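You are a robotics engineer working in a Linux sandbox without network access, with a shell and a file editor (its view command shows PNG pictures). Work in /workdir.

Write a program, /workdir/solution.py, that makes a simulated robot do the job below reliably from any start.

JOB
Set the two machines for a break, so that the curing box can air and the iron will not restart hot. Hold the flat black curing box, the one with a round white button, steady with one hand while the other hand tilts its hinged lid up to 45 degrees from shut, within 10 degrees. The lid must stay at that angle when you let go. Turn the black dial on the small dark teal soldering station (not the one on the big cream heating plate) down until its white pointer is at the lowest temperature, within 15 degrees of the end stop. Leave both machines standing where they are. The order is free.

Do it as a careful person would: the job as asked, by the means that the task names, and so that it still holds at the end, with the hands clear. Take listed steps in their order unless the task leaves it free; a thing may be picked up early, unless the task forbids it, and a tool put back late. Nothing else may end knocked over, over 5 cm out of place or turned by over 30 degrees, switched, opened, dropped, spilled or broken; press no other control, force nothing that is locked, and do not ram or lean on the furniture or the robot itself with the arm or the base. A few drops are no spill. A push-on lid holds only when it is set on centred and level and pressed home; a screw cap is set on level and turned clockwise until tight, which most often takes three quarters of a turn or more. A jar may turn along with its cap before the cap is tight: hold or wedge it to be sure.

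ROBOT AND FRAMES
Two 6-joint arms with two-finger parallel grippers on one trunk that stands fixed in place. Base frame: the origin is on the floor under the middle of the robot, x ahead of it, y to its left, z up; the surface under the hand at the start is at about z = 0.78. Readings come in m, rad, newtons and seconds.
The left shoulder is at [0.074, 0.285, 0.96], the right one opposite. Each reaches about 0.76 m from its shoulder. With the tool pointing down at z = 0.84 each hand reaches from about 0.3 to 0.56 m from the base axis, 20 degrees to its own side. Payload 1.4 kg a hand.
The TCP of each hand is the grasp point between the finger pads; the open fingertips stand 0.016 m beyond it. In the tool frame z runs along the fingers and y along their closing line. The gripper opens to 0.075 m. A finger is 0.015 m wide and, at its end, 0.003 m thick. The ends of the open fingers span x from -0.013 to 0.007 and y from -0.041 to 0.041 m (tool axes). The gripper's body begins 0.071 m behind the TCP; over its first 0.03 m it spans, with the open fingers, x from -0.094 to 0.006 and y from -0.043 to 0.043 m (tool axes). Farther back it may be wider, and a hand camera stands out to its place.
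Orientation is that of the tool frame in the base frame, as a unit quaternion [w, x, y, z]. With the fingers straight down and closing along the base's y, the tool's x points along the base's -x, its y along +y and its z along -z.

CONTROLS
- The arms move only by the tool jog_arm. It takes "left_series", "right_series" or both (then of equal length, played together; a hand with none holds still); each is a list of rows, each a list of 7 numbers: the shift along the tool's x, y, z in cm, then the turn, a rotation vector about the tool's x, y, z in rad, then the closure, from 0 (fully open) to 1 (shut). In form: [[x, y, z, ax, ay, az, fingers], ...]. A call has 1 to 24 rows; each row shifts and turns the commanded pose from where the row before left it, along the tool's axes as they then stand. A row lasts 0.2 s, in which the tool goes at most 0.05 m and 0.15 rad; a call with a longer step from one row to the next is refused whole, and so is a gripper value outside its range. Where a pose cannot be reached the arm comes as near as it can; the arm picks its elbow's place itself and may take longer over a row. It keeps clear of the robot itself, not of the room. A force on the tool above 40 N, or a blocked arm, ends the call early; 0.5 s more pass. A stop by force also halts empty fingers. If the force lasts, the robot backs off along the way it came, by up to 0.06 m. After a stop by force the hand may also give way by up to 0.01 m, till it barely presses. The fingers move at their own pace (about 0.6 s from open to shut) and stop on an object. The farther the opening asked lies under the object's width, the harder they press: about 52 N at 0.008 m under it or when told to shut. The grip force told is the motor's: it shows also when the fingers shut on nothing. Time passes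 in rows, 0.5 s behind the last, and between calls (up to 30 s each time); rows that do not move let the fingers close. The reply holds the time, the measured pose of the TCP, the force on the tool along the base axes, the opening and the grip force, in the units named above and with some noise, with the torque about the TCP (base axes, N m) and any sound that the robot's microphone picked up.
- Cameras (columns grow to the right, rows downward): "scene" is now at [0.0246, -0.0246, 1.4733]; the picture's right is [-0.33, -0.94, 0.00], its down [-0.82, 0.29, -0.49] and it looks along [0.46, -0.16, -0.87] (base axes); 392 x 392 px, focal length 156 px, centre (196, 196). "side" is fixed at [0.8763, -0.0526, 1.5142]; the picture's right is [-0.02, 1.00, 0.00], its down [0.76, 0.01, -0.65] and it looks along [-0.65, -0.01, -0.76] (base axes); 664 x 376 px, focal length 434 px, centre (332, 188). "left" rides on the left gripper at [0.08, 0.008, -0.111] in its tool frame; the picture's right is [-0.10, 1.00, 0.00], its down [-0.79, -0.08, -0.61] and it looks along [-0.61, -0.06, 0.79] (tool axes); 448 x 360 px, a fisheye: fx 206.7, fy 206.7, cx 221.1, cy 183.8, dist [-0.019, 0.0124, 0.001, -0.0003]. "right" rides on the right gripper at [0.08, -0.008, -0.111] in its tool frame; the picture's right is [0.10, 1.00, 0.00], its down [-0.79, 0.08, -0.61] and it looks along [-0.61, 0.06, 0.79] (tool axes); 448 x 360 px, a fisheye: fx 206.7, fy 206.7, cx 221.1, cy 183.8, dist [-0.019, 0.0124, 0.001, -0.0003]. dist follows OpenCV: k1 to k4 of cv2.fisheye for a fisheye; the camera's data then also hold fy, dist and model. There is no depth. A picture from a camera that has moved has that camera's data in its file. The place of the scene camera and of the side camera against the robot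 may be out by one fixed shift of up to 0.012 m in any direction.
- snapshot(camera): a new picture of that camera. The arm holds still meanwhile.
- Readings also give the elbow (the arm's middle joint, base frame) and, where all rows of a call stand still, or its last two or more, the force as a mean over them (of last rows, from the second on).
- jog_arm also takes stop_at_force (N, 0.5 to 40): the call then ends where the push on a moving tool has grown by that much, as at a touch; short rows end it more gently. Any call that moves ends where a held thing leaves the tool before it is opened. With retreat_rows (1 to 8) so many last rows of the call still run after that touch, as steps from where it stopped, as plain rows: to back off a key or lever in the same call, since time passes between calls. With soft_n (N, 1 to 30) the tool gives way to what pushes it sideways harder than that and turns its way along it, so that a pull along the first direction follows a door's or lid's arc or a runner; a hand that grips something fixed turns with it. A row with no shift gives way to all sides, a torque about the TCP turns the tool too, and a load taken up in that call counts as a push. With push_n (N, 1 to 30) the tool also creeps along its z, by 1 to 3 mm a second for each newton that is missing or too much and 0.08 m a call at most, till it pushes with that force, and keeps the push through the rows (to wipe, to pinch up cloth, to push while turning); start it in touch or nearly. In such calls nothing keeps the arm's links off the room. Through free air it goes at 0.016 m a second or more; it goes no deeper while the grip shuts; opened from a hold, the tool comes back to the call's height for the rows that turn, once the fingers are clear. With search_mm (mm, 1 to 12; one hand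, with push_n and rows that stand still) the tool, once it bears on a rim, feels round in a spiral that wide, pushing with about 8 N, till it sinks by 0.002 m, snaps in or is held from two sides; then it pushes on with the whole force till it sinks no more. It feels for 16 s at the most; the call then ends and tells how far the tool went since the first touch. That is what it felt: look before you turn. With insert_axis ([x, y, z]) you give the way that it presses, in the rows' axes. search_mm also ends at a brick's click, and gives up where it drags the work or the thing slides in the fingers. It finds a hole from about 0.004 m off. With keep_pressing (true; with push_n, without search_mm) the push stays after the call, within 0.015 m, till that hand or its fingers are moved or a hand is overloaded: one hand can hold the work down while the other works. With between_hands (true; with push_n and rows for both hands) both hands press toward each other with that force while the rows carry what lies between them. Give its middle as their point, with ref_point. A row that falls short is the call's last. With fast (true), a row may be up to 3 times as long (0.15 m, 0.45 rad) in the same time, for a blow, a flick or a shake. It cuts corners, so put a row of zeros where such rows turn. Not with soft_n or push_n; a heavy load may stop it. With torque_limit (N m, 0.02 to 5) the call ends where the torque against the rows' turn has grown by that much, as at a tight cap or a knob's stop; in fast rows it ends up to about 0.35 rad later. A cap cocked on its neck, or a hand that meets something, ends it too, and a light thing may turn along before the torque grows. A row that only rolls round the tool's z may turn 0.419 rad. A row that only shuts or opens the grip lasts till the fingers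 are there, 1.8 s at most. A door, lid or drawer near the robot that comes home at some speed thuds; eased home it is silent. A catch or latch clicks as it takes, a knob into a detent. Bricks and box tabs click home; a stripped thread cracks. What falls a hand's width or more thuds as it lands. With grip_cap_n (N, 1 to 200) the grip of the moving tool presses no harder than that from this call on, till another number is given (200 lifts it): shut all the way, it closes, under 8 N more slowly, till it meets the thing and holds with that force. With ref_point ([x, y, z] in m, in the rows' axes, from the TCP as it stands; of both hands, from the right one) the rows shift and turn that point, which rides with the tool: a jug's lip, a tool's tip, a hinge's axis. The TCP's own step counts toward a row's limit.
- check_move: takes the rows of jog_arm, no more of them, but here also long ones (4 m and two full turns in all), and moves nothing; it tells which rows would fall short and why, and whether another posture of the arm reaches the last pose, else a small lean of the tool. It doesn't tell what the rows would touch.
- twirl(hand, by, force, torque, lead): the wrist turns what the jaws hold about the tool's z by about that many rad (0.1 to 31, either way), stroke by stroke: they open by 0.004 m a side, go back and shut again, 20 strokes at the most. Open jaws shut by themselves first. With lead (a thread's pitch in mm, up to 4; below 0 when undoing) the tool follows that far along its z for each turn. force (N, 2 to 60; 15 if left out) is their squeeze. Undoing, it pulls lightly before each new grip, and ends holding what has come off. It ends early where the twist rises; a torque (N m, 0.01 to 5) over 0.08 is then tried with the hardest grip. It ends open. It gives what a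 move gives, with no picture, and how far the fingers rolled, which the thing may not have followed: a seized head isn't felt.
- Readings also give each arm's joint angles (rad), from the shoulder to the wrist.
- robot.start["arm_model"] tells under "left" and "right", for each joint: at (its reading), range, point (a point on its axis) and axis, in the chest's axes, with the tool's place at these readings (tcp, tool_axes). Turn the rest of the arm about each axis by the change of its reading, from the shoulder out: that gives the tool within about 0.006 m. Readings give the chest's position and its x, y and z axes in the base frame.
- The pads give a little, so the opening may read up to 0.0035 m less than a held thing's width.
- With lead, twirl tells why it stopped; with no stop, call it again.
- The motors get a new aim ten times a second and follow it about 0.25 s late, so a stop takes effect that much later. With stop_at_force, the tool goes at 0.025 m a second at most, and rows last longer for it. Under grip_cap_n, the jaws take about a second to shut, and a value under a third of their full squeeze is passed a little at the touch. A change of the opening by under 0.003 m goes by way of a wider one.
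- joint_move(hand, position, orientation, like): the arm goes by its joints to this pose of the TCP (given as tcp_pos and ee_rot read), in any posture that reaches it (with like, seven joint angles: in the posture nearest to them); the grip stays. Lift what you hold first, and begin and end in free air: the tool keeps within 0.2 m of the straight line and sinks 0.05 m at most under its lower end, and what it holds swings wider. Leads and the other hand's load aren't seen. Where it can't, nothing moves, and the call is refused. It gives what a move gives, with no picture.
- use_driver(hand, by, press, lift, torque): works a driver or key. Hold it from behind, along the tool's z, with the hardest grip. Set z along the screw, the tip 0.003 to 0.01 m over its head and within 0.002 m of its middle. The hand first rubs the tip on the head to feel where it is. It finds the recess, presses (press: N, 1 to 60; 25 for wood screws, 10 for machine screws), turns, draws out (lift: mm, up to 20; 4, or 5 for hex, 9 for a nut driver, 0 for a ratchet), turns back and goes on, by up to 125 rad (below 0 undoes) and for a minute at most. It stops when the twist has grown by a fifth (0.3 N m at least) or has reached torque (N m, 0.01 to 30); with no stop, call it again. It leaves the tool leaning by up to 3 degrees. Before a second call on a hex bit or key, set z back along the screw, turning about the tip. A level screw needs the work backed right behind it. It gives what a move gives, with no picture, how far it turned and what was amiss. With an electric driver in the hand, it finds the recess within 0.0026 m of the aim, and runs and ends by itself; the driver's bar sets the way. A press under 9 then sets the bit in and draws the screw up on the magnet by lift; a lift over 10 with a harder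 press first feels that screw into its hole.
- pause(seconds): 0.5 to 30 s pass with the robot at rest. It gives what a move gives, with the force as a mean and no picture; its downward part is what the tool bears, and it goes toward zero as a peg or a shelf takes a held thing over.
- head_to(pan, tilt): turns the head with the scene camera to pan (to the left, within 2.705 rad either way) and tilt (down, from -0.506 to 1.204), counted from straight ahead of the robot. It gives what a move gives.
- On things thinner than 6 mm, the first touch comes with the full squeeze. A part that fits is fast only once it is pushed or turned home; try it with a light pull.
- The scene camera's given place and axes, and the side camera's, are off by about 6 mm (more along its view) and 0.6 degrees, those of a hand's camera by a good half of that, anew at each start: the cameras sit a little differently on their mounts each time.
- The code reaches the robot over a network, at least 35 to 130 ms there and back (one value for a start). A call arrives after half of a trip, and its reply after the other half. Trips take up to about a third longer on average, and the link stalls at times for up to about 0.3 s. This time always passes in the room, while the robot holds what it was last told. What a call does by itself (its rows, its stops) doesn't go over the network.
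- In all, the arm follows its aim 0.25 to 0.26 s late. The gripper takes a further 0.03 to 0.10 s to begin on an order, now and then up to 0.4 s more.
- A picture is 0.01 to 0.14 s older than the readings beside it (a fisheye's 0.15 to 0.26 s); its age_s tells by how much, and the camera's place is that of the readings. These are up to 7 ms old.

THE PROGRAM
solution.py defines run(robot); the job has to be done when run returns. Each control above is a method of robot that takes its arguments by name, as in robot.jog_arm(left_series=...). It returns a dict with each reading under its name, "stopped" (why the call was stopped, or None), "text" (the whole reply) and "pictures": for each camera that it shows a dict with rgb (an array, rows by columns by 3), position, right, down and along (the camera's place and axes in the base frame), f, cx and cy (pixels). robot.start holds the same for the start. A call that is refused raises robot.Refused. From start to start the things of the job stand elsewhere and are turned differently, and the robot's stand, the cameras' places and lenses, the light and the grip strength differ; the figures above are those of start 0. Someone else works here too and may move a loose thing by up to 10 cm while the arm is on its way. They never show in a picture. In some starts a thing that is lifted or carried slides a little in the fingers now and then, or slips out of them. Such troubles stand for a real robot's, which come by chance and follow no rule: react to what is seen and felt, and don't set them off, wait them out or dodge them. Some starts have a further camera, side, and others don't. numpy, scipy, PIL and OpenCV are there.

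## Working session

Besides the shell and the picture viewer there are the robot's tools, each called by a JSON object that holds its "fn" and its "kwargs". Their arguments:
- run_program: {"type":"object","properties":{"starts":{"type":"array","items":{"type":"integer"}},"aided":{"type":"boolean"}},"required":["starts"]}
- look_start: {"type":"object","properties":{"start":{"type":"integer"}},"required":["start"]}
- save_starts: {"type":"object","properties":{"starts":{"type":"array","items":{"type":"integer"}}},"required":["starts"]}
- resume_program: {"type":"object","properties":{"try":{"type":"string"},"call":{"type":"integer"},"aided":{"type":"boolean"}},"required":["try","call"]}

Start 0 reads:
time: 0.0
left_tcp_pos: [0.2728, 0.0235, 0.9999]
left_ee_rot: [0.004, 0.002, 1.0, -0.001]
left_contact_force: [-0.4, 0.3, -0.4]
left_moment: [0.0, 0.0, 0.03]
left_grip_width: 0.0748
left_grip_force: 0.1
left_joint angles: [0.824, 0.415, 0.0, 1.239, 1.48, 1.576, 0.82]
left_elbow: [0.1465, 0.2063, 1.2]
right_tcp_pos: [0.3262, -0.222, 0.9992]
right_ee_rot: [0.002, 0.0, 1.0, 0.004]
right_contact_force: [-0.2, 0.1, 0.7]
right_moment: [0.01, 0.0, -0.02]
right_grip_width: 0.0749
right_grip_force: 0.0
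right_joint angles: [0.243, 0.18, 0.0, 1.552, 1.405, 1.562, 0.243]
right_elbow: [0.126, -0.2824, 1.2176]
chest position: [0.0002, -0.0001, 0.96]
chest axes: [[1.0, -0.0002, 0.0], [0.0002, 1.0, 0.0], [0.0, 0.0, 1.0]]
head pan, tilt: [-0.335, 1.058]
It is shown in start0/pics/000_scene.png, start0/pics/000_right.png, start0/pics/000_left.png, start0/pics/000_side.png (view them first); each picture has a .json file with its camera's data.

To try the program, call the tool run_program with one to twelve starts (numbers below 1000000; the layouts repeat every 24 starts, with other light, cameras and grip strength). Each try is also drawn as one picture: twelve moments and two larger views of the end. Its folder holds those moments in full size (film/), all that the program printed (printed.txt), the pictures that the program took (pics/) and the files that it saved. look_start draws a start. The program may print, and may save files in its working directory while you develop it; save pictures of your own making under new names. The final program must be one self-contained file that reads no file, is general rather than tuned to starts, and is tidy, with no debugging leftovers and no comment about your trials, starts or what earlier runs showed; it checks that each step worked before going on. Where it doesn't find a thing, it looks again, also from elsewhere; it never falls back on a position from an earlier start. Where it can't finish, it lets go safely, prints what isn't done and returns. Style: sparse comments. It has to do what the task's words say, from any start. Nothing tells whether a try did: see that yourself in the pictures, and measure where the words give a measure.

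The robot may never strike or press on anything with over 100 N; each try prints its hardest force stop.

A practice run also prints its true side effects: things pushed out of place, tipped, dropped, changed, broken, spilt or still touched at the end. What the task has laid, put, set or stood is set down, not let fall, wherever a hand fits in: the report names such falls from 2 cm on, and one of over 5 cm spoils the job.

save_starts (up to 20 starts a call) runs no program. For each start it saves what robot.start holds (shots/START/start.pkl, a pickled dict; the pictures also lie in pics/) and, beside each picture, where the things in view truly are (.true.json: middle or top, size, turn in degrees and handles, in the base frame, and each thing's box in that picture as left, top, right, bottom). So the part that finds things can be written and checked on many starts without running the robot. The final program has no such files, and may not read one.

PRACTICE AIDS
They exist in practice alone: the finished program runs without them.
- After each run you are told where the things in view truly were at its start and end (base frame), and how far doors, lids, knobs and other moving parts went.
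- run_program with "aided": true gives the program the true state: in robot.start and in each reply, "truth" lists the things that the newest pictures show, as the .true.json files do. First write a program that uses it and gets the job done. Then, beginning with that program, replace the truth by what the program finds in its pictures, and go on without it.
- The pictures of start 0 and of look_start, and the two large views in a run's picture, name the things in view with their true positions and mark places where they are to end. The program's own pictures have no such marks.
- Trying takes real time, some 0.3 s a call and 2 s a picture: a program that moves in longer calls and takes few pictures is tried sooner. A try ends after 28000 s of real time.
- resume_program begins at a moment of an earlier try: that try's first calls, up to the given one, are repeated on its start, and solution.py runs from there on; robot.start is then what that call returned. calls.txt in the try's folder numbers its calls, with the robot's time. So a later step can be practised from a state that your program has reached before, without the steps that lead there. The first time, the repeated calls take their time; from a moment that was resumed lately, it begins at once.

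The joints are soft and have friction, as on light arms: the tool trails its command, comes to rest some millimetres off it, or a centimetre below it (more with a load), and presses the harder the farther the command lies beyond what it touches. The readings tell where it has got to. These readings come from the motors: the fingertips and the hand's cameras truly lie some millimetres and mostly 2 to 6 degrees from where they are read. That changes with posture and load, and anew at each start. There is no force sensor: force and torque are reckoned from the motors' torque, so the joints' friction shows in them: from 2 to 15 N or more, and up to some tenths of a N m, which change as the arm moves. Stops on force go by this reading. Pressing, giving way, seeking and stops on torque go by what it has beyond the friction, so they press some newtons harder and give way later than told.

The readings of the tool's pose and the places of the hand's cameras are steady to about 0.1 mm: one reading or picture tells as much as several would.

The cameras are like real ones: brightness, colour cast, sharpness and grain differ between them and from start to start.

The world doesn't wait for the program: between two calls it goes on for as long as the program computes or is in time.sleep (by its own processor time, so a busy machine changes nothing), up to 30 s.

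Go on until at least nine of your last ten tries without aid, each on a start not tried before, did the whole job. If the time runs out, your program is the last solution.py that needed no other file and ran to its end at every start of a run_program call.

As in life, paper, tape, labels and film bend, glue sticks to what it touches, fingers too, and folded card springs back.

```bash
cd /workdir; ls -laR . | head -50; cat start0/pics/*.json; nproc; free -g
```

```text
.:
total 16
drwxr-xr-x  4 agent agent 4096 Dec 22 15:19 .
drwxr-xr-x 22 root  root  4096 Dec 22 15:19 ..
drwxr-xr-x  2 agent agent 4096 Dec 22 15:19 pics
drwxr-xr-x  3 agent agent 4096 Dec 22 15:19 start0

./pics:
total 8
drwxr-xr-x 2 agent agent 4096 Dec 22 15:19 .
drwxr-xr-x 4 agent agent 4096 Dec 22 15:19 ..

./start0:
total 12
drwxr-xr-x 3 agent agent 4096 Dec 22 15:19 .
drwxr-xr-x 4 agent agent 4096 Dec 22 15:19 ..
drwxr-xr-x 2 agent agent 4096 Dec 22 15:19 pics

./start0/pics:
total 1076
drwxr-xr-x 2 agent agent   4096 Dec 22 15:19 .
drwxr-xr-x 3 agent agent   4096 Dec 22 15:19 ..
-rw-r--r-- 1 agent agent    271 Jan  1  1970 000_left.json
-rw-r--r-- 1 agent agent 233669 Jan  1  1970 000_left.png
-rw-r--r-- 1 agent agent    271 Jan  1  1970 000_right.json
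-rw-r--r-- 1 agent agent 232958 Jan  1  1970 000_right.png
-rw-r--r-- 1 agent agent    200 Jan  1  1970 000_scene.json
-rw-r--r-- 1 agent agent 228296 Jan  1  1970 000_scene.png
-rw-r--r-- 1 agent agent    198 Jan  1  1970 000_side.json
-rw-r--r-- 1 agent agent 373872 Jan  1  1970 000_side.png
{"position": [0.1923, 0.0318, 1.11], "right": [0.1019, 0.9948, -0.0008], "down": [0.782, -0.0796, 0.6182], "along": [0.6149, -0.0636, -0.786], "f": 206.7, "cx": 221.1, "cy": 183.8, "fy": 206.7, "dist": [-0.019, 0.0124, 0.001, -0.0003], "model": "fisheye", "age_s": 0.241}{"position": [0.2452, -0.2308, 1.11], "right": [-0.0969, 0.9952, 0.0084], "down": [0.7859, 0.0714, 0.6143], "along": [0.6108, 0.0661, -0.789], "f": 206.7, "cx": 221.1, "cy": 183.8, "fy": 206.7, "dist": [-0.019, 0.0124, 0.001, -0.0003], "model": "fisheye", "age_s": 0.198}{"position": [0.0246, -0.0246, 1.4733], "right": [-0.3295, -0.9442, 0.0], "down": [-0.8226, 0.2871, -0.4908], "along": [0.4634, -0.1617, -0.8713], "f": 156.1, "cx": 196.0, "cy": 196.0, "age_s": 0.112}{"position": [0.8763, -0.0526, 1.5142], "right": [-0.0181, 0.9998, 0.0], "down": [0.7581, 0.0137, -0.652], "along": [-0.6519, -0.0118, -0.7582], "f": 433.5, "cx": 332.0, "cy": 188.0, "age_s": 0.117}2
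               total        used        free      shared  buff/cache   available
Mem:               3           0           3           0           0           3
Swap:              0           0           0
```

View /workdir/start0/pics/000_scene.png

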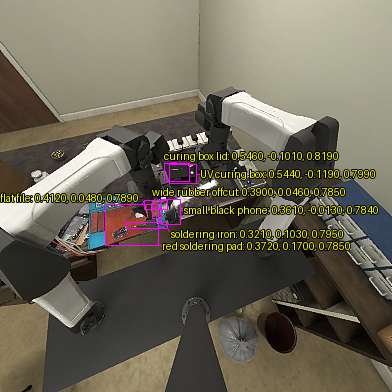

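View /workdir/start0/pics/000_right.png

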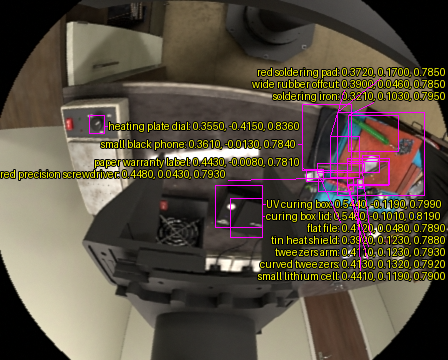

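View /workdir/start0/pics/000_left.png

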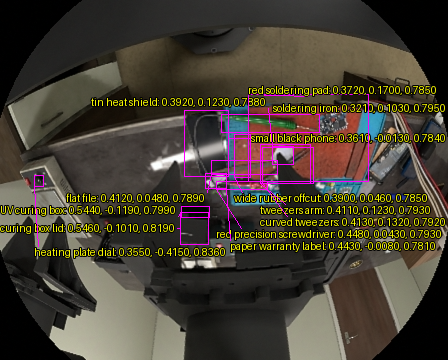

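View /workdir/start0/pics/000_side.png

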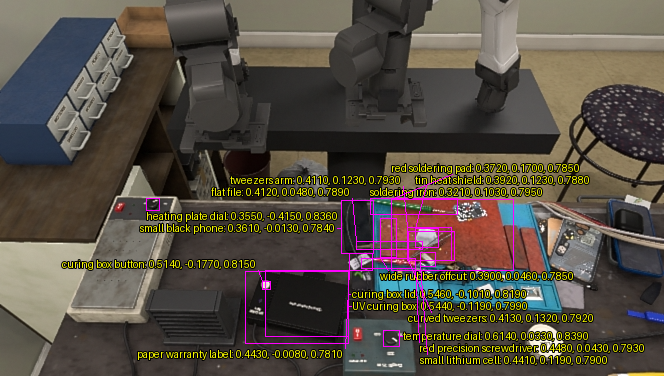

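{"fn": "save_starts", "kwargs": {"starts": [0,1,2,3,4,5,6,7,8,9,10,11]}}

```text
shots/0: start.pkl, pics/000_scene.true.json, pics/000_right.true.json, pics/000_left.true.json, pics/000_side.true.json
shots/1: start.pkl, pics/000_scene.true.json, pics/000_right.true.json, pics/000_left.true.json, pics/000_side.true.json
shots/2: start.pkl, pics/000_scene.true.json, pics/000_right.true.json, pics/000_left.true.json, pics/000_side.true.json
shots/3: start.pkl, pics/000_scene.true.json, pics/000_right.true.json, pics/000_left.true.json, pics/000_side.true.json
shots/4: start.pkl, pics/000_scene.true.json, pics/000_right.true.json, pics/000_left.true.json, pics/000_side.true.json
shots/5: start.pkl, pics/000_scene.true.json, pics/000_right.true.json, pics/000_left.true.json, pics/000_side.true.json
shots/6: start.pkl, pics/000_scene.true.json, pics/000_right.true.json, pics/000_left.true.json, pics/000_side.true.json
shots/7: start.pkl, pics/000_scene.true.json, pics/000_right.true.json, pics/000_left.true.json, pics/000_side.true.json
shots/8: start.pkl, pics/000_scene.true.json, pics/000_right.true.json, pics/000_left.true.json, pics/000_side.true.json
shots/9: start.pkl, pics/000_scene.true.json, pics/000_right.true.json, pics/000_left.true.json, pics/000_side.true.json
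shots/10: start.pkl, pics/000_scene.true.json, pics/000_right.true.json, pics/000_left.true.json, pics/000_side.true.json
shots/11: start.pkl, pics/000_scene.true.json, pics/000_right.true.json, pics/000_left.true.json, pics/000_side.true.json
```

```bash
cd /workdir; ls -R shots | head -40; cat shots/0/pics/*side.true.json; python -V; pip list 2>/dev/null
```

```text
shots:
0
1
10
11
2
3
4
5
6
7
8
9

shots/0:
pics
start.pkl

shots/0/pics:
000_left.json
000_left.png
000_left.true.json
000_right.json
000_right.png
000_right.true.json
000_scene.json
000_scene.png
000_scene.true.json
000_side.json
000_side.png
000_side.true.json

shots/1:
pics
start.pkl

shots/1/pics:
000_left.json
000_left.png
000_left.true.json
{"time_s": 0.0, "things": [{"name": "UV curing box", "centre": [0.544, -0.119, 0.799], "size": [0.158, 0.092, 0.03], "yaw": -101.0, "tilt": 0, "foot_top_z": [0.784, 0.814], "box": [245, 271, 348, 343]}, {"name": "curing box lid", "centre": [0.546, -0.101, 0.819], "handles": [[0.492, -0.091, 0.82]], "moves": "turns", "axis": [0.2, 0.98, 0.0], "pivot": [0.593, -0.111, 0.819], "now": -0.0, "shut_open": [0.0, 100.0], "box": [265, 270, 348, 336]}, {"name": "temperature dial", "centre": [0.614, 0.033, 0.839], "handles": [[0.614, 0.033, 0.842]], "moves": "turns", "axis": [0.0, 0.0, -1.0], "pivot": [0.614, 0.033, 0.828], "now": 70.0, "shut_open": [0.0, 240.0], "box": [383, 330, 399, 346]}, {"name": "soldering iron", "centre": [0.321, 0.103, 0.795], "size": [0.179, 0.015, 0.015], "yaw": -101.0, "tilt": 6, "foot_top_z": [0.784, 0.805], "box": [370, 198, 457, 214]}, {"name": "small black phone", "centre": [0.361, -0.013, 0.784], "size": [0.056, 0.128, 0.008], "yaw": -86.0, "tilt": 0, "foot_top_z": [0.78, 0.788], "box": [341, 200, 373, 253]}, {"name": "wide rubber offcut", "centre":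 [0.39, 0.046, 0.785], "size": [0.092, 0.028, 0.005], "yaw": 0.0, "tilt": 0, "foot_top_z": [0.783, 0.788], "box": [380, 218, 396, 257]}, {"name": "flat file", "centre": [0.412, 0.048, 0.789], "size": [0.128, 0.016, 0.002], "yaw": -83.0, "tilt": 0, "foot_top_z": [0.788, 0.79], "box": [356, 241, 422, 249]}, {"name": "heating plate dial", "centre": [0.355, -0.415, 0.836], "handles": [[0.355, -0.415, 0.839]], "moves": "turns", "axis": [0.0, 0.0, -1.0], "pivot": [0.355, -0.415, 0.825], "now": 0.0, "shut_open": [0.0, 240.0], "box": [146, 198, 159, 210]}, {"name": "tin heat shield", "centre": [0.392, 0.123, 0.788], "size": [0.045, 0.045, 0.001], "yaw": -90.0, "tilt": 0, "foot_top_z": [0.788, 0.789], "box": [415, 228, 438, 247]}, {"name": "tweezers arm", "centre": [0.411, 0.123, 0.793], "moves": "turns", "axis": [-0.15, -0.1, -0.98], "pivot": [0.446, 0.082, 0.792], "now": -0.0, "shut_open": [0.0, 5.0], "box": [407, 227, 451, 260]}, {"name": "curing box button", "centre": [0.514, -0.177, 0.815], "handles": [[0.514, -0.177, 0.818]], "moves": "slides", "axis": [0.0, 0.0, -1.0], "now": -0.0, "shut_open": [0.0, 0.002], "box": [262, 281, 270, 289]}, {"name": "curved tweezers", "centre": [0.413, 0.132, 0.792], "size": [0.12, 0.004, 0.008], "yaw": -55.0, "tilt": 10, "foot_top_z": [0.787, 0.797], "box": [408, 231, 454, 260]}, {"name": "red precision screwdriver", "centre": [0.448, 0.043, 0.793], "size": [0.104, 0.015, 0.015], "yaw": -97.0, "tilt": 2, "foot_top_z": [0.783, 0.803], "box": [361, 258, 415, 268]}, {"name": "paper warranty label", "centre": [0.443, -0.008, 0.781], "corners": [[0.462, -0.02, 0.78], [0.441, 0.014, 0.78], [0.424, 0.003, 0.78], [0.445, -0.03, 0.78]], "top_z": 0.782, "own_corners": [[0.424, 0.003, 0.78], [0.445, -0.03, 0.78], [0.462, -0.02, 0.78], [0.441, 0.014, 0.78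]], "lies_open": 1.0, "box": [349, 253, 372, 270]}, {"name": "red soldering pad", "centre": [0.372, 0.17, 0.785], "size": [0.224, 0.166, 0.005], "yaw": -92.0, "tilt": 0, "foot_top_z": [0.783, 0.788], "box": [391, 199, 513, 270]}, {"name": "small lithium cell", "centre": [0.441, 0.119, 0.79], "size": [0.029, 0.012, 0.004], "yaw": -140.0, "tilt": 0, "foot_top_z": [0.788, 0.792], "box": [420, 252, 435, 266]}]}Python 3.13.15
```

{"fn": "save_starts", "kwargs": {"starts": [12,13,14,15,16,17,18,19,20,21,22,23]}}

```text
shots/12: start.pkl, pics/000_scene.true.json, pics/000_right.true.json, pics/000_left.true.json, pics/000_side.true.json
shots/13: start.pkl, pics/000_scene.true.json, pics/000_right.true.json, pics/000_left.true.json, pics/000_side.true.json
shots/14: start.pkl, pics/000_scene.true.json, pics/000_right.true.json, pics/000_left.true.json, pics/000_side.true.json
shots/15: start.pkl, pics/000_scene.true.json, pics/000_right.true.json, pics/000_left.true.json, pics/000_side.true.json
shots/16: start.pkl, pics/000_scene.true.json, pics/000_right.true.json, pics/000_left.true.json, pics/000_side.true.json
shots/17: start.pkl, pics/000_scene.true.json, pics/000_right.true.json, pics/000_left.true.json, pics/000_side.true.json
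shots/18: start.pkl, pics/000_scene.true.json, pics/000_right.true.json, pics/000_left.true.json, pics/000_side.true.json
shots/19: start.pkl, pics/000_scene.true.json, pics/000_right.true.json, pics/000_left.true.json, pics/000_side.true.json
shots/20: start.pkl, pics/000_scene.true.json, pics/000_right.true.json, pics/000_left.true.json, pics/000_side.true.json
shots/21: start.pkl, pics/000_scene.true.json, pics/000_right.true.json, pics/000_left.true.json, pics/000_side.true.json
shots/22: start.pkl, pics/000_scene.true.json, pics/000_right.true.json, pics/000_left.true.json, pics/000_side.true.json
shots/23: start.pkl, pics/000_scene.true.json, pics/000_right.true.json, pics/000_left.true.json, pics/000_side.true.json
```

```bash
cd /workdir; python -c "
import pickle,json,glob,numpy as np, cv2, scipy
print(cv2.__version__, scipy.__version__, np.__version__)
d=pickle.load(open('shots/0/start.pkl','rb'))
for k,v in d.items():
    if k!='pictures': print(k,':',v)
for k,v in d['pictures'].items(): print(k,{a:(b if a!='rgb' else b.shape) for a,b in v.items()})
"
python -c "import torch" ; python -c "import sklearn"; python -c "import matplotlib"; python -c "import mujoco"; which gcc g++ cc
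```

```text
4.12.0 1.16.1 2.3.5
stopped : None
text : time: 0.0
left_tcp_pos: [0.2728, 0.0235, 0.9999]
left_ee_rot: [0.004, 0.002, 1.0, -0.001]
left_contact_force: [-0.4, 0.3, -0.4]
left_moment: [0.0, 0.0, 0.03]
left_grip_width: 0.0748
left_grip_force: 0.1
left_joint angles: [0.824, 0.415, 0.0, 1.239, 1.48, 1.576, 0.82]
left_elbow: [0.1465, 0.2063, 1.2]
right_tcp_pos: [0.3262, -0.222, 0.9992]
right_ee_rot: [0.002, 0.0, 1.0, 0.004]
right_contact_force: [-0.2, 0.1, 0.7]
right_moment: [0.01, 0.0, -0.02]
right_grip_width: 0.0749
right_grip_force: 0.0
right_joint angles: [0.243, 0.18, 0.0, 1.552, 1.405, 1.562, 0.243]
right_elbow: [0.126, -0.2824, 1.2176]
chest position: [0.0002, -0.0001, 0.96]
chest axes: [[1.0, -0.0002, 0.0], [0.0002, 1.0, 0.0], [0.0, 0.0, 1.0]]
head pan, tilt: [-0.335, 1.058]
time : 0.0
left_tcp_pos : [0.2728, 0.0235, 0.9999]
left_ee_rot : [0.004, 0.002, 1.0, -0.001]
left_contact_force : [-0.4, 0.3, -0.4]
left_moment : [0.0, 0.0, 0.03]
left_grip_width : 0.0748
left_grip_force : 0.1
left_joint angles : [0.824, 0.415, 0.0, 1.239, 1.48, 1.576, 0.82]
left_elbow : [0.1465, 0.2063, 1.2]
right_tcp_pos : [0.3262, -0.222, 0.9992]
right_ee_rot : [0.002, 0.0, 1.0, 0.004]
right_contact_force : [-0.2, 0.1, 0.7]
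right_moment : [0.01, 0.0, -0.02]
right_grip_width : 0.0749
right_grip_force : 0.0
right_joint angles : [0.243, 0.18, 0.0, 1.552, 1.405, 1.562, 0.243]
right_elbow : [0.126, -0.2824, 1.2176]
chest position : [0.0002, -0.0001, 0.96]
chest axes : [[1.0, -0.0002, 0.0], [0.0002, 1.0, 0.0], [0.0, 0.0, 1.0]]
head pan, tilt : [-0.335, 1.058]
arm_model : {'left': {'at': [0.82449, 0.41609, 0.0, 1.23918, 1.47986, 1.57638, 0.82083], 'range': [[-2.58309, 3.01942], [-1.53589, 2.05949], [0.0, 0.0], [0.03491, 3.05433], [-1.53589, 1.53589], [0.03491, 3.10669], [-2.05949, 2.05949]], 'point': [[0.06, 0.3, -0.0409], [0.0736, 0.2853, 0.0], [0.0736, 0.2853, 0.0], [0.146, 0.207, 0.2415], [0.3152, 0.024, 0.2806], [0.3423, -0.0053, 0.2069], [0.3158, 0.0236, 0.1713]], 'axis': [[0.0, 0.0, -1.0], [0.7342, 0.6789, 0.0], [0.0, 0.0, 0.0], [0.7342, 0.6789, 0.0], [0.7342, 0.6789, 0.0], [0.6789, -0.7342, 0.0065], [-0.0085, 0.001, 1.0]], 'slides': [False, False, False, False, False, False, False], 'tcp': [0.2729, 0.0237, 0.0399], 'tool_axes': [[-1.0, 0.0037, -0.0085], [0.0037, 1.0, -0.0009], [0.0085, -0.001, -1.0]]}, 'right': {'at': [0.2426, 0.18047, 0.0, 1.5509, 1.40516, 1.56242, 0.24278], 'range': [[-2.58309, 3.01942], [-1.53589, 2.05949], [0.0, 0.0], [0.03491, 3.05433], [-1.53589, 1.53589], [0.03491, 3.10669], [-2.05949, 2.05949]], 'point': [[0.06, -0.3, -0.0409], [0.0794, -0.2952, 0.0], [0.0794, -0.2952, 0.0], [0.1254, -0.2838, 0.2597], [0.3695, -0.2234, 0.2797], [0.4082, -0.2138, 0.2059], [0.3699, -0.223, 0.1704]], 'axis': [[0.0, 0.0, 1.0], [-0.2403, 0.9707, 0.0], [0.0, 0.0, 0.0], [-0.2403, 0.9707, 0.0], [-0.2403, 0.9707, 0.0], [-0.9707, -0.2403, -0.0049], [0.0027, 0.0093, -1.0]], 'slides': [False, False, False, False, False, False, False], 'tcp': [0.3263, -0.2217, 0.0393], 'tool_axes': [[-1.0, 0.0002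, -0.0027], [0.0001, 1.0, 0.0093], [0.0027, 0.0093, -1.0]]}}
scene {'position': array([ 0.0246, -0.0246,  1.4733]), 'right': array([-0.3295, -0.9442,  0.    ]), 'down': array([-0.8226,  0.2871, -0.4908]), 'along': array([ 0.4634, -0.1617, -0.8713]), 'f': 156.1, 'cx': 196.0, 'cy': 196.0, 'age_s': 0.112, 'rgb': (392, 392, 3)}
right {'position': array([ 0.2452, -0.2308,  1.11  ]), 'right': array([-0.0969,  0.9952,  0.0084]), 'down': array([0.7859, 0.0714, 0.6143]), 'along': array([ 0.6108,  0.0661, -0.789 ]), 'f': 206.7, 'cx': 221.1, 'cy': 183.8, 'fy': 206.7, 'dist': array([-0.019 ,  0.0124,  0.001 , -0.0003]), 'model': 'fisheye', 'age_s': 0.198, 'rgb': (360, 448, 3)}
left {'position': array([0.1923, 0.0318, 1.11  ]), 'right': array([ 1.019e-01,  9.948e-01, -8.000e-04]), 'down': array([ 0.782 , -0.0796,  0.6182]), 'along': array([ 0.6149, -0.0636, -0.786 ]), 'f': 206.7, 'cx': 221.1, 'cy': 183.8, 'fy': 206.7, 'dist': array([-0.019 ,  0.0124,  0.001 , -0.0003]), 'model': 'fisheye', 'age_s': 0.241, 'rgb': (360, 448, 3)}
side {'position': array([ 0.8763, -0.0526,  1.5142]), 'right': array([-0.0181,  0.9998,  0.    ]), 'down': array([ 0.7581,  0.0137, -0.652 ]), 'along': array([-0.6519, -0.0118, -0.7582]), 'f': 433.5, 'cx': 332.0, 'cy': 188.0, 'age_s': 0.117, 'rgb': (376, 664, 3)}Traceback (most recent call last):
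  File "<string>", line 1, in <module>
    import torch
ModuleNotFoundError: No module named 'torch'
Traceback (most recent call last):
  File "<string>", line 1, in <module>
    import sklearn
ModuleNotFoundError: No module named 'sklearn'
Traceback (most recent call last):
  File "<string>", line 1, in <module>
    import matplotlib
ModuleNotFoundError: No module named 'matplotlib'
which: no gcc in (/usr/local/sbin:/usr/local/bin:/usr/sbin:/usr/bin:/sbin:/bin)
which: no g++ in (/usr/local/sbin:/usr/local/bin:/usr/sbin:/usr/bin:/sbin:/bin)
which: no cc in (/usr/local/sbin:/usr/local/bin:/usr/sbin:/usr/bin:/sbin:/bin)
```

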